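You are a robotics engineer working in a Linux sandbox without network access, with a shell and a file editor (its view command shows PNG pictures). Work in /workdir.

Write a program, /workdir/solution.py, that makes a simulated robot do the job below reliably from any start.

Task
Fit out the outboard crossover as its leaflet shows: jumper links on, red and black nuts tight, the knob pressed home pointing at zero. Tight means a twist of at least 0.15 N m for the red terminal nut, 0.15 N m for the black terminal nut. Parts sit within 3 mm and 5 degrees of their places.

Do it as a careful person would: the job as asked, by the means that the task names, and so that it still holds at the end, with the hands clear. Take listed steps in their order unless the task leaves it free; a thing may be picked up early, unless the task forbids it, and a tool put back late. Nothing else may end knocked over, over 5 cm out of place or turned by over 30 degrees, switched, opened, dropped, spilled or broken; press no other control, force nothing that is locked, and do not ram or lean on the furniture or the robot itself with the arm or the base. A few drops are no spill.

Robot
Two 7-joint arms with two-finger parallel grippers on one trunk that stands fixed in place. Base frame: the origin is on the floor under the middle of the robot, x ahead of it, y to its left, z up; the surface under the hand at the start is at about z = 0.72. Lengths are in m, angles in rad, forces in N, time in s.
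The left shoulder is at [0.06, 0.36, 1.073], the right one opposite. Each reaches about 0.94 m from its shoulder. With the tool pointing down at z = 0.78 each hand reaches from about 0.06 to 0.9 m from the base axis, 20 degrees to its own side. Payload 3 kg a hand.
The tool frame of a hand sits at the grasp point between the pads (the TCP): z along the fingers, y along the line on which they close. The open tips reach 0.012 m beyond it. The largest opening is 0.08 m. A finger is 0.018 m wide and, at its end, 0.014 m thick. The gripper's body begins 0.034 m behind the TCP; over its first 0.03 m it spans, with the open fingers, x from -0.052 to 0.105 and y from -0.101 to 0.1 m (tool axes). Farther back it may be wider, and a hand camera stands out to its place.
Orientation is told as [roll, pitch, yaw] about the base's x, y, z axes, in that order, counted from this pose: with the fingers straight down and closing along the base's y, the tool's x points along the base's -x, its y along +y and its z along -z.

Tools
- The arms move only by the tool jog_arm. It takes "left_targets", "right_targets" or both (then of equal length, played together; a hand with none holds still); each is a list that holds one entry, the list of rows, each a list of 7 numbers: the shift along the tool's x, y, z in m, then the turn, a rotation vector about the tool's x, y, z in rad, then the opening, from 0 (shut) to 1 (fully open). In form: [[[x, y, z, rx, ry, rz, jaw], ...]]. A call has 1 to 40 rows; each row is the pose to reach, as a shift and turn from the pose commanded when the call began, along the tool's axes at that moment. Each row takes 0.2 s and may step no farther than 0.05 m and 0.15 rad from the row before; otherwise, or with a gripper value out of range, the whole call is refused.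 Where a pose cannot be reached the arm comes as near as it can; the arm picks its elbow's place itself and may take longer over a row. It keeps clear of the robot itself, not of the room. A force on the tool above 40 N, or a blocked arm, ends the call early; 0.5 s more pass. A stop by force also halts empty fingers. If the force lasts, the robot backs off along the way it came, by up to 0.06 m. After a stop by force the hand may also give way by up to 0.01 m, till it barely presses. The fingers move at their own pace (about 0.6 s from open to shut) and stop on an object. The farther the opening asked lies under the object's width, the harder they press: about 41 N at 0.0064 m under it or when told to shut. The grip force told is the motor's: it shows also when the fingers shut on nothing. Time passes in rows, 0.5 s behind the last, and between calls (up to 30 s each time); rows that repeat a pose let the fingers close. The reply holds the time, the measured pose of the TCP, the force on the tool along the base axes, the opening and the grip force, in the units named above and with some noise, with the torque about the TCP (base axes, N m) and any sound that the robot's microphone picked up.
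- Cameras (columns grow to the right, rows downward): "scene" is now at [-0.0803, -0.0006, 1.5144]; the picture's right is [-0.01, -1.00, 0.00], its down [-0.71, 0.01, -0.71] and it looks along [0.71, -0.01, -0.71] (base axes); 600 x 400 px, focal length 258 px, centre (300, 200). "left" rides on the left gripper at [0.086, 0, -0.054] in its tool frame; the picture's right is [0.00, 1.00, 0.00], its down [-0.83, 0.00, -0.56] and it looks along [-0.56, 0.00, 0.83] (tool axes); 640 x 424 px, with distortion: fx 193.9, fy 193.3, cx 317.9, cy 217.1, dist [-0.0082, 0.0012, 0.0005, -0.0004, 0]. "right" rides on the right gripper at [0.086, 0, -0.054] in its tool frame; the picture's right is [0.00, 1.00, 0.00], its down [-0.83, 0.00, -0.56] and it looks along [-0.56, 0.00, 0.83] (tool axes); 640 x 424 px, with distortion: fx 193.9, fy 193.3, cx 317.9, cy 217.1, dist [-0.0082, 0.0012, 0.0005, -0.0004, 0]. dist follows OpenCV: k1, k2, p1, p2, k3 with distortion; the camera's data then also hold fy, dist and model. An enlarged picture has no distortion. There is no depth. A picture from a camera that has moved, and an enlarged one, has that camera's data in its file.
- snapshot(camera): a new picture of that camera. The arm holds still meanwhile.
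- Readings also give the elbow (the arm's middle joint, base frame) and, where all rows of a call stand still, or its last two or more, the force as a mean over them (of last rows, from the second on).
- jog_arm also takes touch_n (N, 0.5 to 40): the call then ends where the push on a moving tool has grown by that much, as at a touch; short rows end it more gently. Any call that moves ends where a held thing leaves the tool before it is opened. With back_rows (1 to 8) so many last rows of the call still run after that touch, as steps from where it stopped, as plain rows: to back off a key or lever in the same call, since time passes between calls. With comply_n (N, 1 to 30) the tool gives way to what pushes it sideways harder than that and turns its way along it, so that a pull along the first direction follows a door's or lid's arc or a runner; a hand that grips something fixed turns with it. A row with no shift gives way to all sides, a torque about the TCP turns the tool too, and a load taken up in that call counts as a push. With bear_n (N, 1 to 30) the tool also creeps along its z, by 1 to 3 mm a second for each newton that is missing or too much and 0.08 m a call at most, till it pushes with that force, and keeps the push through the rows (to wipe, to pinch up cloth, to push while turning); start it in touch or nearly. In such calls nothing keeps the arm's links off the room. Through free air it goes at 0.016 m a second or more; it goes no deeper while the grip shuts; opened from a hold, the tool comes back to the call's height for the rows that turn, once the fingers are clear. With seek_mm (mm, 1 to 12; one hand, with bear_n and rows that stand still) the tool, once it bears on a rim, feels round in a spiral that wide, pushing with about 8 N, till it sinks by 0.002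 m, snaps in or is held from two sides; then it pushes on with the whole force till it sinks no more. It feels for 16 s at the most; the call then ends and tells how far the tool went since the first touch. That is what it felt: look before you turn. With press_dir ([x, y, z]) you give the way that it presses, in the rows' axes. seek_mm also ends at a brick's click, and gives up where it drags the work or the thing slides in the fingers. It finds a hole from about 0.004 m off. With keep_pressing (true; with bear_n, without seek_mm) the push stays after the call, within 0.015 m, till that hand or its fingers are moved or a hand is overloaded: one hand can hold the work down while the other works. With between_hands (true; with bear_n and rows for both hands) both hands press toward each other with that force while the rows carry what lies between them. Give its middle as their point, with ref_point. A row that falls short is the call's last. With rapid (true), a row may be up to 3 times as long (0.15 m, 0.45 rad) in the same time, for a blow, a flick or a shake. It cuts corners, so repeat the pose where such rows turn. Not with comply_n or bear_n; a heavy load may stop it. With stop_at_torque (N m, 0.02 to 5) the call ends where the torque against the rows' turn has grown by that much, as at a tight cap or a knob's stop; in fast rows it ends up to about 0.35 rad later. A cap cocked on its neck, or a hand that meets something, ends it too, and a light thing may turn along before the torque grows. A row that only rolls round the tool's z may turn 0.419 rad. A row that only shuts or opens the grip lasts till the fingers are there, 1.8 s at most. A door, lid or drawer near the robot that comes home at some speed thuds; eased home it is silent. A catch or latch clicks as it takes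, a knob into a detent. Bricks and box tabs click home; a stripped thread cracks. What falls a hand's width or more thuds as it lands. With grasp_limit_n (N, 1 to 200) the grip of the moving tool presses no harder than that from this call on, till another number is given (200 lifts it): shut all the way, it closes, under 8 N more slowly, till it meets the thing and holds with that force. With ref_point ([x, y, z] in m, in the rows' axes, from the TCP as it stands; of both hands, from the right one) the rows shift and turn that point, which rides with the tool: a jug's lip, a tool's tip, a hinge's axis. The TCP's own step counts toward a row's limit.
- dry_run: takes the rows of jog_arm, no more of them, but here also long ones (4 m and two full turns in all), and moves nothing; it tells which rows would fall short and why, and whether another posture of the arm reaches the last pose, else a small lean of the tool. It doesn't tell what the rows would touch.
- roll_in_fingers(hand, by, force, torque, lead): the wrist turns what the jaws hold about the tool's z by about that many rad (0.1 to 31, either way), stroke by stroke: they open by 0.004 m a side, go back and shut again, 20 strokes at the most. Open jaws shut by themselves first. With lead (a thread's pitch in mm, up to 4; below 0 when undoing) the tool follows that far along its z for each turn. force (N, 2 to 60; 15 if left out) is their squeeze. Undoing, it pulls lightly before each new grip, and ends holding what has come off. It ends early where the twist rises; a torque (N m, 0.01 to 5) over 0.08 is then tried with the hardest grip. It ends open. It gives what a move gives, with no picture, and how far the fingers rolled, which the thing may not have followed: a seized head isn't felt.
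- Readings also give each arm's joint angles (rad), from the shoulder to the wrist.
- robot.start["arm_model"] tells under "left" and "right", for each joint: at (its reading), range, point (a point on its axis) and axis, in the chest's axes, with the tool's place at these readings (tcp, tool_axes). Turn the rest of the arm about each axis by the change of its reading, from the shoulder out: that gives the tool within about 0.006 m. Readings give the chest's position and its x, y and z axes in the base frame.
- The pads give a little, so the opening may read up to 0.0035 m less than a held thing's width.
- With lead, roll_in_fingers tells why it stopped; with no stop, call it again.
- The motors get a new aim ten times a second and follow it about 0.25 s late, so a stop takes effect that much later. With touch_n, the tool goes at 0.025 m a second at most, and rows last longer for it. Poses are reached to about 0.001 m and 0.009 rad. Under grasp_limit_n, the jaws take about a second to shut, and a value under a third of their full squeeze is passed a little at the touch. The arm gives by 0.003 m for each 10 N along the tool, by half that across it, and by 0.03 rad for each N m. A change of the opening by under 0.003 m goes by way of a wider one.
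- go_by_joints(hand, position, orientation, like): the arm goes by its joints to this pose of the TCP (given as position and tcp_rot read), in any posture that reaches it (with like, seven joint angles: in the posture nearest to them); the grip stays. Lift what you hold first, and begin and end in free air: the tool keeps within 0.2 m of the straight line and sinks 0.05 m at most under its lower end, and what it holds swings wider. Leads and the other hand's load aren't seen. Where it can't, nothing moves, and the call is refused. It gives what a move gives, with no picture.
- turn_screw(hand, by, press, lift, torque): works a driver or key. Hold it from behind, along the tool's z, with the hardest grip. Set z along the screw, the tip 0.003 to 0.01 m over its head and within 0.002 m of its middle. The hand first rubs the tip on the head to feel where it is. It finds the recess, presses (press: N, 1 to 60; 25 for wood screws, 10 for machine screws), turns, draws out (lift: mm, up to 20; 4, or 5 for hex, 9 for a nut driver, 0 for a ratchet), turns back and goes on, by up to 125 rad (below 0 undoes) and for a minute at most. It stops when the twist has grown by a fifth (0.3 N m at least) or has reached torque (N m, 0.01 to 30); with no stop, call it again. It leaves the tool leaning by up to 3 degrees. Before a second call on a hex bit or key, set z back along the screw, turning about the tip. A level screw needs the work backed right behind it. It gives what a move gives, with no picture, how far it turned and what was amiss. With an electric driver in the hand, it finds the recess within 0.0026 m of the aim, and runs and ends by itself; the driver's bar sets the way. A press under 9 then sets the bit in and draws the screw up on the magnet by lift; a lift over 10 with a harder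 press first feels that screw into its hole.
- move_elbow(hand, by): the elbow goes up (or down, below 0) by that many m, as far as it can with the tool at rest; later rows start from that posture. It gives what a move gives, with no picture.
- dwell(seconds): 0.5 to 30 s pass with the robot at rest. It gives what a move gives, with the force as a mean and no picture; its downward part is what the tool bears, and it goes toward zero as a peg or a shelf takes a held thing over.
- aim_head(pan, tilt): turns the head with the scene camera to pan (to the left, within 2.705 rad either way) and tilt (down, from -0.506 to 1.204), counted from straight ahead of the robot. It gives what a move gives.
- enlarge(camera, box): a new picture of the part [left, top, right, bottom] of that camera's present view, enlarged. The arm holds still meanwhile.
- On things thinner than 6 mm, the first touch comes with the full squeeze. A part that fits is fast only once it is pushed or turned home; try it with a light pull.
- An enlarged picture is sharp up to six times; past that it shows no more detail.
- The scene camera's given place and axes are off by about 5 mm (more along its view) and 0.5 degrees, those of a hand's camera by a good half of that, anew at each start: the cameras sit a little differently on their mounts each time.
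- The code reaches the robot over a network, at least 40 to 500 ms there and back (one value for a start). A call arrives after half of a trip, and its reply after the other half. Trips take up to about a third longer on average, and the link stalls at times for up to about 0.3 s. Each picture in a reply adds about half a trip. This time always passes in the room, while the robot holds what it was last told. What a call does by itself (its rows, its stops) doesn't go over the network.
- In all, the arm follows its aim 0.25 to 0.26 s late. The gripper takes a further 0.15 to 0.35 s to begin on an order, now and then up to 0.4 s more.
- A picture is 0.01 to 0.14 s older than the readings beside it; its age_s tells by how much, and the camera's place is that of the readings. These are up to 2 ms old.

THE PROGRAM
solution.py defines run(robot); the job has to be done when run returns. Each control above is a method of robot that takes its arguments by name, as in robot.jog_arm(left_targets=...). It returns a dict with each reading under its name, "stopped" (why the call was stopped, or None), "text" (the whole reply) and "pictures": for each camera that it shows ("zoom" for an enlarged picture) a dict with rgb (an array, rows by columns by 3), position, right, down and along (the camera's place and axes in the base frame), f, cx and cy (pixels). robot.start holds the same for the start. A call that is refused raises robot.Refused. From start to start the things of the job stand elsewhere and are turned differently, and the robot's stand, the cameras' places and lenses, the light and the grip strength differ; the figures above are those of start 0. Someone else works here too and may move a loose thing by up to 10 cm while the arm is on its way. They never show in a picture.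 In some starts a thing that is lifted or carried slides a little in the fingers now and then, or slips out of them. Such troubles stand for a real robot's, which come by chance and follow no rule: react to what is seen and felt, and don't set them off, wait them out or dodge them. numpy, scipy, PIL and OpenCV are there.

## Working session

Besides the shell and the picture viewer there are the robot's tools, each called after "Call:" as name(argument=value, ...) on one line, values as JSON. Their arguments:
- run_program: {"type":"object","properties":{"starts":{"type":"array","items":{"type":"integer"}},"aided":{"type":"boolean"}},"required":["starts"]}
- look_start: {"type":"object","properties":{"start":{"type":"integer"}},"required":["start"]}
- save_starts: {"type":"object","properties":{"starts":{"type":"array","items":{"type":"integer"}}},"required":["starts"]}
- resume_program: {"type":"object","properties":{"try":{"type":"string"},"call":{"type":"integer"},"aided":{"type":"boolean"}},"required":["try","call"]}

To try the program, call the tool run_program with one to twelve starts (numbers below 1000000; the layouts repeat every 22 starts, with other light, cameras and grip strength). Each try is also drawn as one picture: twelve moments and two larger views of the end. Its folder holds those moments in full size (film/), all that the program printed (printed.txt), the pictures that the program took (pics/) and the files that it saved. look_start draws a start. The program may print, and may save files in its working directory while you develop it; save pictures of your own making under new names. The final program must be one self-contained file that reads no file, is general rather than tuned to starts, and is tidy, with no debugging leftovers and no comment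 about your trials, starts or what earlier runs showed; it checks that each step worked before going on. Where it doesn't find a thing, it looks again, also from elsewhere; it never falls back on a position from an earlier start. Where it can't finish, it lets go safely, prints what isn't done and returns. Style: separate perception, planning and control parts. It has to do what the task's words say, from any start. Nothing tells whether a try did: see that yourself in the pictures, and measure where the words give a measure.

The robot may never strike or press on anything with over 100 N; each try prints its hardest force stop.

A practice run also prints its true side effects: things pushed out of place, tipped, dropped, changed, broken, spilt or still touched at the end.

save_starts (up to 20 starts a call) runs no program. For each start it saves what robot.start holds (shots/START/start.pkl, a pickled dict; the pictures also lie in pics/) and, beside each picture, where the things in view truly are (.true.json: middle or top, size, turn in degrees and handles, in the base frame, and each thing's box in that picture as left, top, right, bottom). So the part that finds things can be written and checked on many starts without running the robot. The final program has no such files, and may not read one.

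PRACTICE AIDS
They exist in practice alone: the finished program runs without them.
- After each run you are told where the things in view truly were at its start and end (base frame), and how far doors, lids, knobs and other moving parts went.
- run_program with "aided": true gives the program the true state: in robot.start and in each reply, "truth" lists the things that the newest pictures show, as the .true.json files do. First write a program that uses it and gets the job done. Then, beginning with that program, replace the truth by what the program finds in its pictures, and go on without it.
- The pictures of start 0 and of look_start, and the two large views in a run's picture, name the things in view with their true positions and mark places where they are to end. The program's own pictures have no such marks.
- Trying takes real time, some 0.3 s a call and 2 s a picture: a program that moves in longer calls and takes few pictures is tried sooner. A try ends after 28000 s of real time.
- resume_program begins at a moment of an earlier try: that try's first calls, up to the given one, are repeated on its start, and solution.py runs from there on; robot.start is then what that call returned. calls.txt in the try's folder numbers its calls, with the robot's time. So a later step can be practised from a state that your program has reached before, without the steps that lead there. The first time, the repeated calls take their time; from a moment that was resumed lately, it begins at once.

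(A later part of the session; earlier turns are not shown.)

```bash
cd /workdir/dev; cat src/40_plan.py src/50_control.py
```

```text
# ======================================================================================
# Planning: reach, clearance, grasps, routes and places to move things to
# ======================================================================================

SIDES = ("left", "right")
SHOULDERS = {"left": np.array([0.06, 0.36, 1.073]), "right": np.array([0.06, -0.36, 1.073])}
WRIST_MIDDLE = {"left": -0.785, "right": 0.785}     # of the hand's yaw, counted from the arm's bearing
WRIST_TURN = 2.65                                   # usable either way from that middle
EASY_SPAN, FULL_SPAN = 0.708, 0.717                 # from shoulder to wrist
UPPER_ARM, FOREARM, UPPER_ARM_KINK, FOREARM_KINK = 0.3266, 0.3928, 0.2553, 0.2116
WRIST_BACK, WRIST_ASIDE = 0.207, 0.088
FINGERTIP = 0.012
FINGERS_DOWN = np.diag([-1.0, 1.0, -1.0, 1.0])
TRAVEL_Z, HIGH_Z = PLATE_Z + 0.06, BENCH_Z + LEAFLET_HEIGHT + 0.08
LEANS = (0, -0.15, 0.15, -0.3, 0.3, -0.45, 0.45, 0.6, 0.75)
FINGER_PLAY = 0.016                                 # by which the jaws open wider than a part


@dataclass(frozen=True, eq=False)
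class Stance:
    """A hand's pose with a level closing line. The yaw is not wrapped, as the wrist's turn is limited."""
    position: np.ndarray
    yaw: float
    lean: float = 0.0       # about the closing line; above 0 the camera's side rises

    @cached_property
    def pose(self):
        return make_pose(self.position, self.yaw, (0, self.lean, 0)) @ FINGERS_DOWN

    def shifted(self, x=0.0, y=0.0, z=0.0):
        return replace(self, position=self.position + (x, y, z))

    def at_height(self, z):
        return self.shifted(z=z - self.position[2])

    def backed_off(self, distance):
        return self.shifted(*(-distance * self.pose[:3, 2]))

    def toward(self, other, share):
        return Stance(*(a + share * (b - a) for a, b in
                        ((self.position, other.position), (self.yaw, other.yaw), (self.lean, other.lean))))


PARKED = {side: Stance(np.array([0.38, y, 1.13]), 0.0) for side, y in zip(SIDES, (0.33, -0.33))}


def other_side(side):
    return SIDES[1 - SIDES.index(side)]


def bearing(side, position):
    return float(np.arctan2(position[1] - SHOULDERS[side][1], position[0] - SHOULDERS[side][0]))


def middle_yaw(side, position):
    return bearing(side, position) + WRIST_MIDDLE[side]


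def stance_at(side, position, yaw, lean=0.0):
    """The stance with that yaw, unwrapped to lie nearest to the middle of the wrist's range."""
    middle = middle_yaw(side, position)
    return Stance(np.array(position, float), middle + wrap(yaw - middle), lean)


def stance_of(side, pose):
    yaw = np.arctan2(-pose[0, 1], pose[1, 1])
    return stance_at(side, pose[:3, 3], yaw, float(np.arctan2(-pose[:2, 2] @ heading(yaw), -pose[2, 2])))


def span_needed(side, stance):
    return length(wrist_point(side, stance) - SHOULDERS[side])


def wrist_point(side, stance):
    axis = stance.pose[:3, 2]
    flange = stance.position - WRIST_BACK * axis
    away = flange - SHOULDERS[side]
    return flange - WRIST_ASIDE * unit(away - (away @ axis) * axis)


def upright_joints(side, stance):
    """The joint angles for an upright stance with the whole arm in one vertical plane."""
    wrist = wrist_point(side, stance) - SHOULDERS[side]
    span, sign = length(wrist), np.sign(SHOULDERS[side][1])
    at_elbow = np.arccos(np.clip((UPPER_ARM ** 2 + FOREARM ** 2 - span ** 2) / (2 * UPPER_ARM * FOREARM), -1, 1))
    shoulder = np.arccos(wrist[2] / span) - np.arcsin(FOREARM * np.sin(at_elbow) / span) - UPPER_ARM_KINK
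    elbow = np.pi - at_elbow + UPPER_ARM_KINK + FOREARM_KINK
    base = bearing(side, stance.position)
    angles = (-sign * base, shoulder, 0, elbow, 0, np.pi - shoulder - elbow, sign * (stance.yaw - base))
    return [float(angle) for angle in angles]


def on_own_side(side, points):
    """Whether the hand can go there without coming near the other, parked arm."""
    return points[..., 1] * np.sign(SHOULDERS[side][1]) > -0.08 - 0.7 * np.maximum(points[..., 0] - 0.4, 0)


def reaches(side, stance):
    return (abs(stance.yaw - middle_yaw(side, stance.position)) <= WRIST_TURN and on_own_side(side, stance.position)
            and span_needed(side, stance) < (FULL_SPAN if abs(stance.lean) > 0.5 else EASY_SPAN + 0.003))


def reaches_down(side, points, spare=0.0):
    """Whether the hand gets to these points with its fingers straight down."""
    offset = points - SHOULDERS[side]
    span = np.hypot(length(offset[..., :2]) - WRIST_ASIDE, offset[..., 2] + WRIST_BACK)
    return (span < EASY_SPAN - spare) & on_own_side(side, points)


def nearest_upright(side, stance):
    """The stance with the fingers straight down, drawn in toward the shoulder until it is in reach."""
    stance = replace(stance, lean=0.0)
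    inward = -0.005 * heading(bearing(side, stance.position))
    for _ in range(100):
        if reaches_down(side, stance.position, 0.005):
            break
        stance = stance.shifted(*inward)
    return stance


def finger_points(gap):
    """Points on the fingers' lower and outer faces, in the tool frame."""
    profile = ((0, FINGERTIP), (0.007, FINGERTIP), (0.0145, FINGERTIP), (0.021, -0.005), (0.028, -0.022))
    return np.array([(x, s * (gap / 2 + y), z) for x in (-0.009, 0, 0.009) for s in (-1, 1) for y, z in profile])


GRIPPER_POINTS = np.vstack([
    grid(np.linspace(-0.022, 0.022, 3), np.linspace(-0.103, 0.103, 15), [-0.033]),
    grid([-0.033, 0.033], np.linspace(-0.103, 0.103, 15), [-0.045, -0.075]),
    grid([-0.055, -0.04], [-0.02, 0, 0.02], [-0.039]),
    grid(np.linspace(0.05, 0.11, 5), [-0.022, 0, 0.022], [-0.042]),
    np.c_[0.06 * heading(np.arange(12) * np.pi / 6).T, np.full(12, -0.11)]])
UNDER_BALL = np.array([(0, 0, -1)] + [(*(r * heading(a)), -np.sqrt(1 - r * r))
                                      for r in (0.6, 1.0) for a in np.arange(8) * np.pi / 4])


def arm_points(side, stance):
    """Points on the underside of the gripper's body, the wrist and the forearm."""
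    wrist = wrist_point(side, stance)
    inward = unit(SHOULDERS[side] - wrist)
    balls = [stance.position - WRIST_BACK * stance.pose[:3, 2], wrist, wrist + 0.07 * inward, wrist + 0.14 * inward]
    return np.vstack([transform(stance.pose, GRIPPER_POINTS), *(ball + 0.072 * UNDER_BALL for ball in balls)])


def outside(pose, half, points):
    """Level distance of points from a rectangle round the pose."""
    local = (points[..., :2] - pose[:2, 3]) @ pose[:2, :2]
    return length(np.maximum(np.abs(local) - half, 0))


def distance_to_part(part, points):
    if part.kind is LINK:
        return outside(part.pose, LINK_HALF, points)
    return np.maximum(length(points[..., :2] - part.xy) - part.kind.width / 2, 0)


@dataclass
class World:
    """What is known to stand on the bench."""
    box: np.ndarray = None
    leaflet: np.ndarray = None
    bench: BenchMap = None
    parts: list = field(default_factory=list)
    fitted: list = field(default_factory=list)

    def with_box_shifted(self, shift):
        return replace(self, box=make_pose(shift) @ self.box)

    def leaflet_height(self, points, margin=0.01):
        if self.leaflet is None:
            return np.full(points.shape[:-1], BENCH_Z)
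        x, y = np.moveaxis((points[..., :2] - self.leaflet[:2, 3]) @ self.leaflet[:2, :2], -1, 0)
        under = (np.abs(y) < LEAFLET_HALF + 2 * margin) & (x < 0.4)
        return BENCH_Z + under * np.clip((x + margin) * LEAFLET_SLOPE, 0, LEAFLET_HEIGHT + margin)

    def height(self, points, ignored=None):
        """How high things stand at each point's place, with a margin round them."""
        height = self.leaflet_height(points)
        terminals = self.box @ make_pose(((RED_X + BLACK_X) / 2, 0, 0))
        tops = [(outside(self.box, BOX_HALF, points), PLATE_Z),
                (outside(terminals, (0.043, 0.041), points), PLATE_Z + 0.028),
                (outside(self.box @ make_pose((*SHAFT_XY, 0)), (KNOB_RADIUS,) * 2, points), PLATE_Z + 0.024)]
        tops += [(distance_to_part(part, points), BENCH_Z + part.kind.height) for part in self.parts if part is not ignored]
        for distance, top in tops:
            height = np.maximum(height, np.where(distance < 0.005, top, BENCH_Z))
        return height

    def clearance(self, points, ignored=None):
        return float((points[:, 2] - self.height(points, ignored)).min())


@dataclass
class Grasp:
    side: str
    stance: Stance
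    width: float
    ready: bool         # whether the part can be fitted as it is held
    cost: float


def grasp_options(side, part, only_ready):
    """Each (stance, width, ready) in which the pads would close on the part."""
    kind = part.kind
    if kind is LINK:
        turns = [(yaw_of(part.pose) + k * np.pi / 2, kind.width if k % 2 else 2 * HAT_HALF, k % 2 == 1) for k in range(4)]
    else:
        turns = [(bearing(side, part.xy) + yaw, kind.width, True) for yaw in np.arange(24) * np.pi / 12]
    for lean, (yaw, width, ready) in product((0,) if only_ready else LEANS, turns):
        pad = stance_at(side, (*part.xy, part.pose[2, 3] + kind.grip_z - 0.006), yaw, lean)
        stance = pad.backed_off(0.006)
        lowest = transform(stance.pose, finger_points(width))[:, 2].min()
        yield stance.shifted(z=max(0, part.pose[2, 3] + 0.0035 - lowest)), width, ready and lean == 0


def stance_cost(world, side, stance, width, ignored=None):
    """How awkward it is for the open hand to stand there; None where it cannot."""
    if not reaches(side, stance):
        return None
    if world.clearance(transform(stance.pose, finger_points(width + FINGER_PLAY)), ignored) < 0.002:
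        return None
    body = arm_points(side, stance)
    clearance = world.clearance(body, ignored)
    if clearance < 0.005:
        return None
    over_clutter = world.bench.cluttered(body[body[:, 2] < BENCH_Z + 0.075]).sum()
    stretch = max(span_needed(side, stance) - EASY_SPAN + 0.003, 0)
    return 2 * abs(stance.lean) + 20 * max(0.025 - clearance, 0) + 0.02 * over_clutter + 40 * stretch


def stances_for_site(side, site, box, grip, height):
    """The stances that put a part, held at `grip`, over its site with its underside at `height`."""
    spins = {LINK: (0, np.pi), KNOB: (0,)}.get(site.kind, np.arange(24) * np.pi / 12)
    stances = []
    for spin in spins:
        goal = site.pose(box, height) @ make_pose(yaw=spin)
        stance = stance_of(side, goal @ inverse(grip))
        if site.kind in NUTS or abs(stance.lean) < 0.025:
            stance = replace(stance, lean=0.0)
        stances.append(stance.shifted(*(goal[:3, 3] - (stance.pose @ grip)[:3, 3])))
    return [stance for stance in stances if reaches(side, stance)]


def works_at(world, side, site):
    """Whether the arm reaches a site from above."""
    return bool(reaches_down(side, site.pose(world.box, 0.02)[:3, 3], 0.003))


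def plan_grasp(world, part, site=None, sides=SIDES, only_ready=False):
    """The best grasp of a part, or None. It is `ready` if that arm can go on to fit it at the site."""
    best = None
    for side in sides:
        if length(part.pose[:3, 3] - SHOULDERS[side]) > 0.97:
            continue
        serves = site is not None and works_at(world, side, site)
        for stance, width, ready in grasp_options(side, part, only_ready):
            if only_ready and not (ready and serves):
                continue
            cost = stance_cost(world, side, stance, width, part)
            if cost is None:
                continue
            ready = ready and serves
            if ready and part.kind not in NUTS:
                grip = inverse(stance.pose) @ part.pose
                goals = stances_for_site(side, site, world.box, grip, site.kind.pin_top)
                ready = any(abs(goal.yaw - middle_yaw(side, goal.position)) < WRIST_TURN - 0.15 for goal in goals)
            turn = abs(stance.yaw - bearing(side, part.xy))
            cost += 3 * (not ready) + 0.1 * turn + length(part.xy - SHOULDERS[side][:2])
            if (ready or not only_ready) and (best is None or cost < best.cost):
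                best = Grasp(side, stance, width, ready, cost)
    return best


def plan_route(world, side, start, goal):
    """Stances from start to goal: up, across above all that stands there, and down."""
    for level in (TRAVEL_Z, TRAVEL_Z + 0.04, TRAVEL_Z + 0.1, HIGH_Z):
        up, down = (stance.at_height(max(stance.position[2], level)) for stance in (start, goal))
        across = [up, down]
        if abs(start.lean - goal.lean) > 0.05 or abs(start.lean) > 0.05 and abs(start.yaw - goal.yaw) > 0.4:
            across = [up, nearest_upright(side, up), nearest_upright(side, down), down]
        samples = [a.toward(b, share) for a, b in zip(across, across[1:]) for share in np.linspace(0, 1, 16)]
        if min(world.clearance(arm_points(side, stance)) for stance in samples) > 0.01:
            break
    return [*across, goal]


def plan_set_down(world, part, grasp, accept):
    """The nearest shift that brings a held part to a free place that `accept` takes; or None."""
    shifts = level_shifts(0.45, 0.015)
    shifts = shifts[np.argsort(length(shifts))][1:]
    reach = LINK_HALF[1] if part.kind is LINK else part.kind.width / 2
    places = part.pose[:3, 3] + shifts
    free = (world.bench.room_at(places) > reach + 0.025) & (outside(world.box, BOX_HALF, places) > reach + 0.025)
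    others = [other for other in world.parts if other is not part]
    for other in others:
        free &= distance_to_part(other, places) > reach + 0.022
    for shift in shifts[free]:
        moved = Part(part.kind, make_pose(shift) @ part.pose)
        then = replace(world, parts=[*others, moved])
        if stance_cost(then, grasp.side, grasp.stance.shifted(*shift), grasp.width, moved) is None:
            continue
        nudged = [Part(part.kind, make_pose(nudge) @ moved.pose) for nudge in (0 * shift, -0.006 * unit(shift))]
        if all(accept(replace(world, parts=[*others, place]), place) for place in nudged):
            return shift
    return None


def plan_lift(world, side, part, start, goal):
    """How high a held part has to be lifted to pass over all that lies between two stances."""
    outline = transform(part.pose, np.vstack(part.kind.shape.hulls))
    points = np.vstack([outline, transform(start.pose, finger_points(part.kind.width)), arm_points(side, start)])
    way = np.linspace(0, 1, 25)[:, None, None] * (goal.position - start.position)
    return 0.006 - min(world.clearance((points + way).reshape(-1, 3), part), 0)


def in_the_way(box, shift, part):
    """Whether the sliding box would meet the part, or end too near it to pick it up."""
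    outline = transform(part.pose, np.vstack(part.kind.shape.hulls))
    passing = min(outside(box, BOX_HALF, outline - share * shift).min() for share in np.linspace(0.2, 1, 6))
    before, after = (outside(box, BOX_HALF, part.xy - share * shift[:2]) for share in (0, 1))
    return passing < 0.01 or after < min(0.045, before - 0.003)


def box_shift_costs(world, todo, shifts):
    """For each shift of the box: the way slid, and the sites and parts then not shared by one arm."""
    cost = 0.5 * length(shifts) + 0.03 * (length(shifts) > 0)
    for site in todo:
        places = site.pose(world.box, 0.02)[:3, 3] + shifts
        serves = {side: reaches_down(side, places, 0.003 + 0.008 * (length(shifts) > 0)) for side in SIDES}
        cost += (2.0 if site is todo[0] else 0.1) * ~(serves["left"] | serves["right"])
        parts = [part for part in world.parts if part.kind is site.kind]
        for part in parts:
            takers = [serves[side] for side in SIDES if reaches_down(side, part.pose[:3, 3] + (0, 0, 0.02))]
            if takers:
                cost += (0.15 if site.kind is todo[0].kind else 0.07) / len(parts) * ~np.any(takers, 0)
    rim = transform(world.box, grid(np.linspace(-1, 1, 9) * BOX_HALF[0], np.linspace(-1, 1, 7) * BOX_HALF[1], [0]))
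    rims = rim + shifts[:, None]
    cost += 10 * (world.bench.room_at(rims).min(1) < min(0.015, world.bench.room_at(rim).min()))
    return cost + 10 * (world.leaflet_height(rims).max(1) > world.leaflet_height(rim).max())


def plan_box_shift(world, todo):
    """Where to slide the box for the sites still to do: (shift, grasp, parts in its way), or None."""
    shifts = level_shifts(0.2, 0.01).round(3)
    costs = box_shift_costs(world, todo, shifts)
    wanted = [part for part in world.parts if part.kind is todo[0].kind]
    stranded = [] if any(plan_grasp(world, part) for part in wanted) else [
        part for part in wanted if plan_grasp(world.with_box_shifted((9, 0, 0)), part)]
    lowest, best = np.inf, None
    for index in np.argsort(costs)[:600]:
        shift, cost = shifts[index], costs[index]
        if cost >= min(lowest, 10):
            break
        if not shift.any():
            lowest, best = (lowest, best) if stranded else (cost, None)
            continue
        blocking = [part for part in world.parts if in_the_way(world.box, shift, part)]
        cost += 0.15 * len(blocking)
        if cost >= lowest or stranded and not plan_grasp(world.with_box_shifted(shift), stranded[0]):
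            continue
        grasp = plan_box_grasp(world, shift)
        if grasp and all(plan_grasp(world, part) for part in blocking):
            lowest, best = cost, (shift, grasp, blocking)
    return best


def plan_box_grasp(world, shift):
    """A grasp by which to slide the box: across two bare posts, or on a fitted link's hat."""
    holds = [((site.x, 0), np.pi / 2, LINK.width) for site in world.fitted if site.kind is LINK]
    bare = [np.array((site.x, site.y)) for site in SITES if site.kind in NUTS and site not in world.fitted]
    holds += [((a + b) / 2, np.pi / 2 * (a[1] == b[1]), length(a - b) + 2 * POST_RADIUS)
              for a, b in combinations(bare, 2) if (a == b).any()]
    options = []
    for (xy, yaw, width), side, flip, lean in product(holds, SIDES, (0, np.pi), LEANS):
        pad = stance_at(side, transform(world.box, (*xy, 0.017 + 0.006 * abs(lean))), yaw_of(world.box) + yaw + flip, lean)
        lever = abs(np.cross(pad.position - world.box[:3, 3], unit(shift))[2])
        cost = abs(lean) + 3 * lever + 0.3 * (width < 0.03) + 0.03 * abs(pad.yaw - bearing(side, pad.position))
        options.append(Grasp(side, pad.backed_off(0.006), width, False, cost))
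    for grasp in sorted(options, key=lambda option: option.cost):
        ends = ((world, grasp.stance), (world.with_box_shifted(shift), grasp.stance.shifted(*shift)))
        if all(reaches(grasp.side, stance) and then.clearance(arm_points(grasp.side, stance)) > 0.004 for then, stance in ends):
            return grasp
    return None


@dataclass
class Action:
    """With a part and no shift: fit it. With both: move the part. With only a shift: slide the box."""
    grasp: Grasp
    part: Part = None
    shift: np.ndarray = None


def plan_move(world, part, site, accepts):
    """An action that moves a part to where the first possible one of `accepts` holds; or None."""
    grasps = sorted(filter(None, (plan_grasp(world, part, site, [side]) for side in SIDES)), key=lambda grasp: grasp.cost)
    for accept, grasp in product(accepts, grasps):
        shift = plan_set_down(world, part, grasp, accept)
        if shift is not None:
            return Action(grasp, part, shift)
    return None


def plan_action(world, todo):
    """What to do next toward the first of the sites still to do; None if nothing would help."""
    site = todo[0]
    parts = [part for part in world.parts if part.kind is site.kind]
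    actions = [Action(plan_grasp(world, part, site, only_ready=True), part) for part in parts]
    if any(action.grasp for action in actions):
        return min((action for action in actions if action.grasp), key=lambda action: action.grasp.cost)

    sliding = plan_box_shift(world, todo)
    if sliding:
        shift, grasp, blocking = sliding
        after = world.with_box_shifted(shift)
        cut_off = [part for part in world.parts if not plan_grasp(after, part) and plan_grasp(world, part)]
        for part in blocking + cut_off:
            goal = next((other for other in todo if other.kind is part.kind), None)
            accepts = [lambda then, moved, ready=ready: not in_the_way(world.box, shift, moved)
                       and plan_grasp(then.with_box_shifted(shift), moved, goal, only_ready=ready) for ready in (True, False)]
            action = plan_move(world, part, goal, accepts)
            if action:
                return action
        return Action(grasp, shift=shift)

    serving = [side for side in SIDES if works_at(world, side, site)]
    accepts = [lambda then, moved: plan_grasp(then, moved, site, serving, only_ready=True),
               lambda then, moved: all(plan_grasp(then, moved, None, [side]) for side in SIDES)]
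    return next(filter(None, (plan_move(world, part, site, accepts) for part in parts)), None)
# ======================================================================================
# Control: the arms, their grippers and the cameras
# ======================================================================================

FULL_OPENING = 0.08
MOST_ROWS, ROW_TURN, ROW_ROLL = 40, 0.13, 0.4
FREE_STEP, CARRY_STEP, GENTLE_STEP = 0.04, 0.025, 0.004
FULL_GRIP = 200
HAND_VIEW = (640, 424, 193.9, (317.9, 217.1))       # width, height, focal length, centre
HAND_MOUNT = make_pose((0.086, 0, -0.054), turn=(0, -0.597, 0)) @ make_pose(yaw=np.pi / 2)


class Dropped(Trouble):
    """The part is no longer between the fingers."""


def crop_round(pixels, size, smallest):
    """The [left, top, right, bottom] of the view's shape that holds the pixels and lies in the view."""
    size = np.array(size, float)
    low, high = np.clip(pixels.min(0), 0, size), np.clip(pixels.max(0), 0, size)
    half = size / 2 * np.clip(((high - low) / size).max(), smallest, 1)
    middle = np.clip((low + high) / 2, half, size - half)
    return [int(round(value)) for value in (*(middle - half), *(middle + half))]


class Rig:
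    """The robot, with its latest readings."""

    def __init__(self, robot):
        self.robot, self.reading = robot, robot.start
        self.arms = {side: Arm(self, side) for side in SIDES}

    def call(self, control, **arguments):
        try:
            reply = getattr(self.robot, control)(**arguments)
        except self.robot.Refused as refusal:
            raise Trouble(f"{control} was refused: {refusal}") from refusal
        if "left_position" in reply:
            self.reading = reply
        return reply

    def scene_picture(self, points):
        """The scene camera's view of the points, joined from four enlarged pictures."""
        def placed(shot, rgb):
            pose = make_pose(shot["position"])
            pose[:3, :3] = np.c_[shot["right"], shot["down"], shot["along"]]
            return Picture(rgb, pose, shot["f"], (shot["cx"], shot["cy"]))

        whole = self.call("snapshot", camera="scene")["pictures"]["scene"]
        view = placed(whole, whole["rgb"])
        left, top, right, _ = crop_round(view.project(points), view.size, 1 / 3)
        width = (right - left) // 6 * 3
        height = width * 2 // 3
        tiles = [[self.call("enlarge", camera="scene", box=[u, v, u + width, v + height])["pictures"]["zoom"]
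                  for u in (left, left + width)] for v in (top, top + height)]
        return placed(tiles[0][0], np.vstack([np.hstack([tile["rgb"] for tile in row]) for row in tiles]))


class Arm:
    def __init__(self, rig, side):
        self.rig, self.side = rig, side
        self.aim = self.pose    # the pose last commanded, from which rows are counted
        self.opening = FULL_OPENING
        self.mount, self.calibrated = HAND_MOUNT, False
        self.held = None        # the part in the fingers

    def read(self, name):
        return self.rig.reading[f"{self.side}_{name}"]

    @property
    def pose(self):
        pose = make_pose(self.read("position"))
        pose[:3, :3] = Rotation.from_euler("xyz", self.read("tcp_rot")).as_matrix()
        return pose @ FINGERS_DOWN

    @property
    def stance(self):
        return stance_of(self.side, self.aim)

    @property
    def gap(self):
        return self.read("finger_gap")

    @property
    def elbow_strayed(self):
        return abs(self.read("joint angles")[2]) > 0.3

    def jog(self, poses, **options):
        """Go through the poses, one to a row, at the present opening; why the call stopped, or None."""
        rows, turn = [], np.zeros(3)
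        for local in inverse(self.aim) @ np.array(poses):
            short = Rotation.from_matrix(local[:3, :3]).as_rotvec()
            turn = min((short, short - 2 * np.pi * unit(short)), key=lambda vector: length(vector - turn))
            rows.append([*map(float, (*local[:3, 3], *turn)), self.opening / FULL_OPENING])
        stopped = self.rig.call("jog_arm", **{f"{self.side}_targets": [rows]}, **options)["stopped"]
        self.aim = self.pose if stopped or "bear_n" in options else poses[-1]
        if self.held and (self.gap < 0.001 or "left the tool" in (stopped or "")):
            name, self.held = self.held.kind.name, None
            raise Dropped(f"the {name} slipped out of the fingers")
        return stopped

    def follow(self, stances, step, turn=None, **options):
        """Go straight from stance to stance; why the move stopped early, or None."""
        path = []
        for start, end in zip([self.stance, *stances], stances):
            way, angle = length(end.position - start.position), np.hypot(end.yaw - start.yaw, end.lean - start.lean)
            only_rolls = bool(path) and start.lean == end.lean == 0 and way < 0.0005 * angle
            rows = max(way / step, angle / (turn or (ROW_ROLL if only_rolls else ROW_TURN)))
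            count = max(1, int(np.ceil(rows)))
            if rows > 0.02 or not path:
                path += [start.toward(end, (k + 1) / count).pose for k in range(count)]
        path.append(path[-1])
        for first in range(0, len(path), MOST_ROWS):
            stopped = self.jog(path[first:first + MOST_ROWS], **options)
            if stopped:
                return stopped
        return None

    def error(self, stance):
        """By how much the hand misses a stance, counting a turn by its effect 0.05 m away."""
        local = inverse(self.pose) @ stance.pose
        return max(length(local[:3, 3]), 0.05 * Rotation.from_matrix(local[:3, :3]).magnitude())

    def move(self, *stances, step=None, tolerance=0.003, **options):
        """A move through free air, which has to arrive."""
        goal = stances[-1]
        stopped = self.follow(stances, step or (CARRY_STEP if self.held else FREE_STEP), **options)
        for attempt in range(3):
            if stopped or self.error(goal) < tolerance:
                break
            if attempt:
                self.aim = self.pose
            stopped = self.follow([goal], CARRY_STEP, **options)
        if stopped or self.error(goal) > 0.004:
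            self.aim = self.pose
            raise Trouble(f"the {self.side} hand did not arrive: {stopped or 'out of reach'}")

    def glide(self, stance):
        """Go by the joints to an upright stance, ending with the elbow right above the arm's line."""
        try:
            stopped = self.rig.call("go_by_joints", hand=self.side, position=stance.position.tolist(),
                                    orientation=[0.0, 0.0, float(wrap(stance.yaw))],
                                    like=upright_joints(self.side, stance))["stopped"]
        except Trouble:
            return self.move(stance)
        self.aim = self.pose if stopped else stance.pose
        if stopped:
            raise Trouble(f"the {self.side} hand did not arrive: {stopped}")

    def feel(self, stance, force, step=GENTLE_STEP):
        """Go toward a stance until the hand pushes with that force; whether it met anything."""
        return self.follow([stance], step, touch_n=force) is not None

    def open(self, gap):
        self.opening, self.held = min(gap, FULL_OPENING), None
        self.jog([self.aim])

    def shut(self, force=FULL_GRIP):
        self.opening = 0.0
        self.jog([self.aim], grasp_limit_n=force)

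    def grasp(self, width, force=FULL_GRIP, tolerance=0.003):
        """Shut the fingers on a thing of that width."""
        self.shut(force)
        if abs(self.gap - width) > tolerance:
            self.jog([self.aim] * 3)
        if abs(self.gap - width) > tolerance or self.gap < 0.001:
            raise Trouble(f"the fingers stopped at {1000 * self.gap:.0f} mm instead of {1000 * width:.0f} mm")

    def look(self, points):
        """An enlarged picture of the points, from the hand's camera."""
        self.rig.call("dwell", seconds=0.5)
        *size, focal, centre = HAND_VIEW
        camera = self.pose @ self.mount
        local = transform(inverse(camera), points)
        pixels = centre + focal * local[:, :2] / np.maximum(local[:, 2:], 0.01)
        shot = self.rig.call("enlarge", camera=self.side, box=crop_round(pixels, size, 1 / 6))["pictures"]["zoom"]
        return Picture(shot["rgb"], camera, shot["f"], (shot["cx"], shot["cy"]), (hand_shape(self.gap), self.pose))

    def look_round(self, point, radius):
        """An enlarged picture that shows a ball round the point."""
        axes = (self.pose @ self.mount)[:3, :2].T
        return self.look(np.asarray(point) + radius * np.vstack([axes, -axes]))
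```

```bash
cd /workdir/dev; cat src/60_job.py
```

```text
# ======================================================================================
# The job
# ======================================================================================

WORK_AREA = np.array([(x, s * y, BENCH_Z) for x, y in ((0.2, 0.35), (0.5, 0.55), (1.12, 0.55)) for s in (-1, 1)])
PARTS_RANGE = 0.5           # parts are sought this far from the box
MOST_TROUBLES, MOST_ACTIONS = 25, 60
TOUCH = 5.0
RUNNING_GRIP, SNUG_TORQUE, TIGHT_TORQUE = 14, 0.10, 0.28
RUNNING_Z = PLATE_Z + SHOULDER_TOP + LINK_HEIGHT + 0.0015 + FINGERTIP     # the tips then clear a link's hat
TIGHTENING_Z = PLATE_Z + 0.028
SEAT_TOLERANCE, POINTER_TOLERANCE = 0.0012, np.radians(2)


class Job:
    def __init__(self, robot):
        self.rig = Rig(robot)
        self.world = World()
        self.scene, self.scene_error = None, None
        self.stale = True       # the world needs a new survey
        self.begun = None       # the site on which a part may already sit
        self.origin = None      # the stance at which the held part was picked up

    @property
    def todo(self):
        return [site for site in SITES if site not in self.world.fitted]

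    def run(self):
        troubles = 0
        for _ in range(MOST_ACTIONS):
            if not self.todo or troubles > MOST_TROUBLES:
                break
            try:
                self.advance()
            except Trouble as trouble:
                print(f"Trying again: {trouble}.")
                troubles += 1
                self.recover()

    def advance(self):
        """Do one thing toward the first site that is not done."""
        if self.stale:
            self.survey()
        site = self.todo[0]
        if self.begun is site:
            return self.resume(site)
        action = self.choose_action()
        arm = self.take(action.grasp.side)
        if action.part is None:
            self.slide_box(arm, action)
        elif action.shift is not None:
            self.move_part(arm, action)
        else:
            grip = self.pick_up(arm, action.part, action.grasp)
            self.put_on(arm, site, grip)
            self.make_fast(arm, site)

    def recover(self):
        """Put back what is held, let go and rise."""
        self.stale = True
        for arm, attempt in product(self.rig.arms.values(), range(2)):
            try:
                if arm.held:
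                    self.travel(arm, self.origin.shifted(z=0.015))
                    self.set_down(arm, self.origin)
                elif arm.stance.position[2] < TRAVEL_Z - 0.005:
                    arm.open(arm.gap + 0.01)
                    arm.move(arm.stance.at_height(TRAVEL_Z))
            except Trouble as trouble:
                print(f"While clearing the {arm.side} hand: {trouble}.")

    def finish(self):
        self.recover()
        for arm in self.rig.arms.values():
            try:
                self.park(arm)
            except Trouble as trouble:
                print(f"While parking: {trouble}.")
        print("Not done: " + ", ".join(site.name for site in self.todo) + "." if self.todo else "All parts are fitted.")

    # ---- getting about

    def travel(self, arm, stance):
        here = arm.stance
        if here.position[2] > HIGH_Z + 0.01:
            arm.glide(nearest_upright(arm.side, stance.at_height(max(stance.position[2], HIGH_Z))))
        elif arm.elbow_strayed and not arm.held and abs(here.lean) < 0.02 and here.position[2] > TRAVEL_Z - 0.002:
            arm.glide(here)
        if arm.error(stance) > 0.001:
            arm.move(*plan_route(self.world, arm.side, arm.stance, stance))

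    def park(self, arm):
        if arm.error(PARKED[arm.side]) < 0.02:
            return
        if arm.stance.position[2] < HIGH_Z - 0.07:
            self.travel(arm, nearest_upright(arm.side, arm.stance.at_height(HIGH_Z)))
        arm.glide(PARKED[arm.side])

    def take(self, side):
        """The arm to work with next; the other one is parked."""
        self.park(self.rig.arms[other_side(side)])
        arm = self.rig.arms[side]
        if not arm.calibrated:
            self.calibrate(arm)
        return arm

    def nearer_side(self, point):
        return min(SIDES, key=lambda side: length(point[:2] - SHOULDERS[side][:2]))

    def view_stance(self, arm, point, z, turn=0.0):
        """The upright stance at that height nearest to being over the point."""
        stance = Stance(np.array([*point[:2], z]), bearing(arm.side, point) + turn)
        return nearest_upright(arm.side, stance)

    # ---- looking

    def survey(self):
        """Find the box, the leaflet and the loose parts with the scene camera."""
        for arm in self.rig.arms.values():
            self.park(arm)
        self.scene = self.rig.scene_picture(WORK_AREA)
        if self.scene_error is not None:
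            self.scene.pose = make_pose(self.scene_error) @ self.scene.pose
        self.read_scene()
        self.stale = False

    def read_scene(self):
        world = self.world
        box = find_box(self.scene, (0.65, 0), 0.4, world.fitted)
        if box is None:
            box = self.search_box()
        world.box = box
        world.parts = [part for part in find_parts(self.scene, box) if length(part.xy - box[:2, 3]) < PARTS_RANGE]
        world.bench = BenchMap(self.scene, box, world.parts)
        if world.leaflet is None:
            world.leaflet = find_leaflet(self.scene, box)

    def search_box(self):
        """Look for the box from above with each hand in turn."""
        for arm in self.rig.arms.values():
            self.travel(arm, PARKED[arm.side].shifted(x=0.2, y=-0.5 * PARKED[arm.side].position[1]))
            box = find_box(arm.look(WORK_AREA), (0.65, 0), 0.4, self.world.fitted)
            self.park(arm)
            if box is not None:
                return box
        raise Trouble("the box is not to be seen")

    def search_parts(self, kind):
        """Look for parts of a kind from above, on all sides of the box."""
        world = self.world
        for offset in ((0.1, 0.15), (0.1, -0.15), (-0.1, 0.15), (-0.1, -0.15)):
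            point = world.box[:3, 3] + (*offset, 0)
            arm = self.take(self.nearer_side(point))
            self.travel(arm, self.view_stance(arm, point + (0.08, 0, 0), BENCH_Z + 0.32))
            for part in find_parts(arm.look_round(point, 0.26), world.box):
                if length(part.xy - world.box[:2, 3]) < PARTS_RANGE:
                    self.note_part(part)
            if any(part.kind is kind for part in world.parts):
                return

    def note_part(self, part):
        """Enter a part in the world, in place of any known part at the same spot."""
        self.world.parts = [other for other in self.world.parts if length(other.xy - part.xy) > 0.018] + [part]

    def calibrate(self, arm):
        """Find how the hand's camera really sits, from three views of the box."""
        world = self.world
        middle = world.box[:3, 3]
        outward = np.r_[heading(bearing(arm.side, middle)), 0]
        pictures = []
        for turn, ahead, z in ((-1.5, -0.06, 0.14), (0, 0.03, 0.12), (1.5, -0.06, 0.11)):
            self.travel(arm, self.view_stance(arm, middle + ahead * outward, PLATE_Z + z, turn))
            pictures.append(arm.look_round(middle, 0.115))
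        box = find_box(pictures[1], middle, 0.05, world.fitted)
        fit = box is not None and fit_box(pictures, box, world.fitted, (0.008, 0.006, 0.004, 0.003, 0.002), calibrate=True)
        if not fit or fit.support < 0.6:
            raise Trouble("the box is not where the scene camera showed it")
        arm.mount, arm.calibrated = inverse(arm.pose) @ pictures[-1].pose, True
        if self.scene_error is None and length(fit.pose[:3, 3] - middle) < 0.03:
            self.scene_error = fit.pose[:3, 3] - middle
            self.scene.pose = make_pose(self.scene_error) @ self.scene.pose
            world.leaflet = None
            self.read_scene()
        world.box = fit.pose

    def track_box(self, arm, others=()):
        """Measure the box from where the hand is. If it is gone, find it again; whether it had stayed."""
        world = self.world
        corners = transform(world.box, grid((-0.1, 0.1), (-0.066, 0.066), [0]))
        near = arm.stance.position + np.clip(corners - arm.stance.position, -0.09, 0.09)
        picture = arm.look(np.c_[near[:, :2], corners[:, 2]])
        box = best_shift(picture, BOX, world.box, level_shifts(0.008, 0.001), fitted_bodies(world.box, world.fitted))
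        fit = fit_box([picture], box, world.fitted, (0.003, 0.002), others)
        if fit.support > 0.55:
            world.box = fit.pose
            return True
        self.travel(arm, self.view_stance(arm, world.box[:3, 3] + (0.05, 0, 0), PLATE_Z + 0.22))
        box = find_box(arm.look_round(world.box[:3, 3], 0.22), world.box[:2, 3], 0.15, world.fitted)
        if box is None:
            raise Trouble("the box is not where it was")
        world.box = box
        return False

    def examine(self, arm, part, grasp=None):
        """Measure a part from close by, and enter what is seen."""
        world = self.world
        upright = grasp and grasp.stance.lean == 0
        self.travel(arm, grasp.stance.at_height(TRAVEL_Z) if upright else self.view_stance(arm, part.xy, TRAVEL_Z))
        world.parts = [other for other in world.parts if other is not part]
        middle = part.pose[:3, 3] + (0, 0, 0.01)
        picture = arm.look_round(middle, 0.05 if part.kind is LINK else 0.035)
        seen = [other for other in find_parts(picture, world.box) if length(other.xy - part.xy) < 0.03]
        for guess in sorted(seen, key=lambda other: length(other.xy - part.xy))[:1] + [part]:
            found = measure_part(picture, guess, [(BOX, world.box)])
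            if found:
                return self.note_part(found)
        raise Trouble(f"the {part.kind.name} is not where it was seen")

    def choose_action(self):
        """The next action, planned on a part that has just been measured."""
        kind = self.todo[0].kind
        if not any(part.kind is kind for part in self.world.parts):
            self.search_parts(kind)
        for _ in range(8):
            action = plan_action(self.world, self.todo)
            unmeasured = [part for part in self.world.parts if part.kind is kind and not part.measured]
            if action and not self.rig.arms[action.grasp.side].calibrated:
                self.take(action.grasp.side)
            elif action and (action.part is None or action.part.measured):
                return action
            elif action:
                self.examine(self.take(action.grasp.side), action.part, action.grasp)
            elif unmeasured:
                self.examine(self.take(self.nearer_side(unmeasured[0].xy)), unmeasured[0])
            else:
                break
        raise Trouble(f"no {kind.name} is to be had")

    def inspect(self, arm, site):
        """The pose in the box's frame of the part on a site, or None if the site is bare."""
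        for _ in range(3):
            place = site.pose(self.world.box)[:3, 3]
            stance = nearest_upright(arm.side, Stance(np.array([*place[:2], TRAVEL_Z + 0.01]), arm.stance.yaw))
            self.travel(arm, stance_at(arm.side, stance.position, stance.yaw))
            if self.track_box(arm, [(site.kind.shape, site.pose(self.world.box))]):
                picture = arm.look_round(place + (0, 0, 0.012), 0.045 if site.kind is LINK else 0.026)
                return measure_on_site(picture, site, self.world.box, self.world.fitted)
        raise Trouble("the box cannot be measured")

    # ---- handling loose things

    def close_in(self, arm, grasp, force=FULL_GRIP):
        """Come down on a thing and grasp it."""
        arm.opening = min(grasp.width + FINGER_PLAY, FULL_OPENING)
        self.travel(arm, grasp.stance.backed_off(0.03))
        arm.settle(grasp.stance.backed_off(0.03), 0.0008)
        if arm.feel(grasp.stance, TOUCH) and arm.error(grasp.stance) > 0.003:
            raise Trouble("the fingers met something on the way down")
        arm.settle(grasp.stance, 0.0007)
        arm.grasp(grasp.width, force)
        for part in self.world.parts:
            part.measured = False

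    def pick_up(self, arm, part, grasp):
        """Grasp a part; its pose in the tool frame."""
        self.close_in(arm, grasp)
        arm.held, self.origin = part, grasp.stance
        self.world.parts.remove(part)
        return inverse(grasp.stance.pose) @ part.pose

    def set_down(self, arm, stance):
        arm.feel(stance.shifted(z=-0.004), 3)
        arm.open(arm.gap + 0.01)
        arm.move(arm.stance.backed_off(0.03), step=0.015)

    def move_part(self, arm, action):
        """Carry a part low over the bench to another place."""
        part, start, goal = action.part, action.grasp.stance, action.grasp.stance.shifted(*action.shift)
        self.pick_up(arm, part, action.grasp)
        lift = plan_lift(self.world, arm.side, part, start, goal)
        arm.move(start.shifted(z=lift), goal.shifted(z=lift), step=0.015)
        self.set_down(arm, goal)
        self.note_part(Part(part.kind, make_pose(action.shift) @ part.pose))

    def slide_box(self, arm, action):
        world, grasp = self.world, action.grasp
        relative = inverse(world.box) @ grasp.stance.pose
        self.travel(arm, self.view_stance(arm, world.box[:3, 3], PLATE_Z + 0.1))
        if not self.track_box(arm):
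            raise Trouble("the box has been moved")
        grasp = replace(grasp, stance=stance_of(arm.side, world.box @ relative))
        self.close_in(arm, grasp)
        stopped = arm.follow([grasp.stance.shifted(*action.shift)], 0.008)
        world.box = make_pose((*(arm.stance.position - grasp.stance.position)[:2], 0)) @ world.box
        arm.open(grasp.width + FINGER_PLAY)
        arm.move(arm.stance.backed_off(0.03), step=0.015)
        if stopped:
            raise Trouble(f"the box would not slide: {stopped}")
        self.travel(arm, self.view_stance(arm, world.box[:3, 3], PLATE_Z + 0.1))
        self.track_box(arm)

    # ---- fitting

    def stance_over(self, arm, site, grip, height):
        """The stance nearest to the present yaw that holds the part over its site."""
        stances = stances_for_site(arm.side, site, self.world.box, grip, height)
        if site.kind in NUTS:
            stances = [stance for stance in stances if stance.yaw > middle_yaw(arm.side, stance.position) + 0.4]
        if not stances:
            raise Trouble(f"the place for {site.name} is out of reach")
        return min(stances, key=lambda stance: abs(stance.yaw - arm.stance.yaw))

    def aim(self, arm, site, grip):
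        """Bring the held part just over its post or shaft; its measured pose in the tool frame."""
        kind = site.kind
        for _ in range(4):
            self.travel(arm, self.stance_over(arm, site, grip, kind.pin_top + 0.012))
            if not self.track_box(arm, [(kind.shape, arm.pose @ grip)]):
                continue
            picture = arm.look_round(transform(arm.pose @ grip, (0, 0, 0.005)), 0.036 if kind is LINK else 0.022)
            grip = measure_held(picture, kind, arm.pose, grip)
            if grip is None or tilt_of(FINGERS_DOWN @ grip) > (0.06 if kind in NUTS else 0.15):
                raise Trouble(f"the {kind.name} has turned in the fingers")
            stance = self.stance_over(arm, site, grip, kind.pin_top + 0.012)
            if arm.error(stance) < 0.005:
                arm.move(stance, stance.shifted(z=-0.009), step=0.01)
                arm.move(stance.shifted(z=-0.009))
                return grip
        raise Trouble(f"the {kind.name} cannot be lined up")

    def put_on(self, arm, site, grip):
        """Lower the held part onto its site, and keep hold of it."""
        kind = site.kind

        def went_on():
            return (arm.pose @ grip)[2, 3] - PLATE_Z < kind.pin_top - 0.003

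        for attempt in range(3):
            grip = self.aim(arm, site, grip)
            self.begun = site
            arm.feel(arm.stance.shifted(z=kind.seat_z - kind.pin_top - 0.006), TOUCH, 0.002)
            if not went_on() and attempt:
                arm.jog([np.zeros(6)] * 2, bear_n=6, seek_mm=3)
            if went_on():
                return
            arm.move(arm.stance.shifted(z=0.012), step=0.01)
        raise Trouble(f"the {kind.name} does not go on")

    def resume(self, site):
        """Go on with a site at which work was broken off."""
        arm = self.take(self.nearer_side(site.pose(self.world.box)[:3, 3]))
        if self.inspect(arm, site) is None:
            self.begun = None
        else:
            self.make_fast(arm, site)

    def make_fast(self, arm, site):
        """Seat the part that is on its site, and check that it sits right."""
        kind = site.kind
        for _ in range(3):
            tight = self.screw_on(arm, site) if kind in NUTS else True
            if arm.held:
                if kind is KNOB:
                    arm.feel(arm.stance.shifted(z=-0.016), 12, 0.002)
                self.let_go(arm)
            pose = self.inspect(arm, site)
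            if pose is None:
                raise Trouble(f"{site.name} is not in its place")
            high = pose[2, 3] - kind.seat_z > SEAT_TOLERANCE or tilt_of(pose) > 0.035
            askew = kind is KNOB and abs(yaw_of(pose)) > POINTER_TOLERANCE
            if tight and not high and not askew:
                self.world.fitted.append(site)
                print(f"Done: {site.name}.")
                return
            if high and kind not in NUTS:
                self.press(arm, site, pose)
            elif askew:
                self.turn_knob(arm, site, pose)
        raise Trouble(f"{site.name} does not sit right")

    def let_go(self, arm):
        arm.open(arm.gap + 0.01)
        arm.move(arm.stance.at_height(TRAVEL_Z), step=0.015)

    def press(self, arm, site, pose):
        """Press a link or the knob home with the shut fingers."""
        top = transform(self.world.box @ pose, (0, 0, site.kind.height + FINGERTIP))
        stance = stance_at(arm.side, top, arm.stance.yaw)
        arm.opening = 0.0
        self.travel(arm, stance.shifted(z=0.008))
        arm.feel(stance.shifted(z=site.kind.seat_z - pose[2, 3] - 0.008), 20, 0.002)
        self.let_go(arm)

    def turn_knob(self, arm, site, pose):
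        place = transform(self.world.box @ pose, (0, 0, KNOB.grip_z))
        error = yaw_of(pose)
        stance = Stance(place, middle_yaw(arm.side, place) + error / 2)
        self.close_in(arm, Grasp(arm.side, stance, KNOB.width, True, 0))
        arm.roll(replace(stance, yaw=stance.yaw - error), 0.03, stop_at_torque=0.15)
        self.let_go(arm)

    def screw_on(self, arm, site):
        """Run a nut down its post and tighten it; whether it took the torque."""
        place = np.array([*site.pose(self.world.box)[:2, 3], RUNNING_Z])
        middle = middle_yaw(arm.side, place)
        start, end = Stance(place + (0, 0, 0.0015), middle + WRIST_TURN - 0.05), Stance(place, middle - WRIST_TURN + 0.05)
        if arm.held:
            arm.held = None
            here = arm.stance
            arm.roll(Stance(np.array([*here.position[:2], max(here.position[2] - 0.0015, RUNNING_Z)]), end.yaw),
                     stop_at_torque=SNUG_TORQUE)
            arm.open(site.kind.width + 0.009)
        else:
            arm.opening = site.kind.width + 0.009
            self.travel(arm, start.shifted(z=0.02))
            arm.feel(start, TOUCH)
        for _ in range(16):
            arm.roll(start)
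            arm.move(start, 0.0009)
            arm.grasp(site.kind.width, RUNNING_GRIP)
            snug = arm.roll(end, stop_at_torque=SNUG_TORQUE)
            arm.open(site.kind.width + 0.009)
            if snug and self.tighten(arm, site, place):
                self.let_go(arm)
                return True
        self.let_go(arm)
        return False

    def tighten(self, arm, site, place):
        """One slow stroke with a deep, hard grip, across the link; whether the torque was reached."""
        across = middle_yaw(arm.side, place)
        across += wrap(2 * (yaw_of(self.world.box) + np.pi / 2 - across)) / 2
        start = Stance(np.array([*place[:2], TIGHTENING_Z]), across + 0.6)
        arm.roll(start.at_height(RUNNING_Z + 0.0015))
        arm.move(start, step=0.005)
        arm.settle(start, 0.0007)
        arm.grasp(site.kind.width)
        reached = arm.roll(replace(start, yaw=across - 0.6), 0.035, stop_at_torque=TIGHT_TORQUE)
        arm.open(site.kind.width + 0.009)
        arm.move(arm.stance.at_height(RUNNING_Z + 0.0015), step=0.005)
        return bool(reached)


def run(robot):
    job = Job(robot)
    try:
        job.run()
    finally:
        job.finish()
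```

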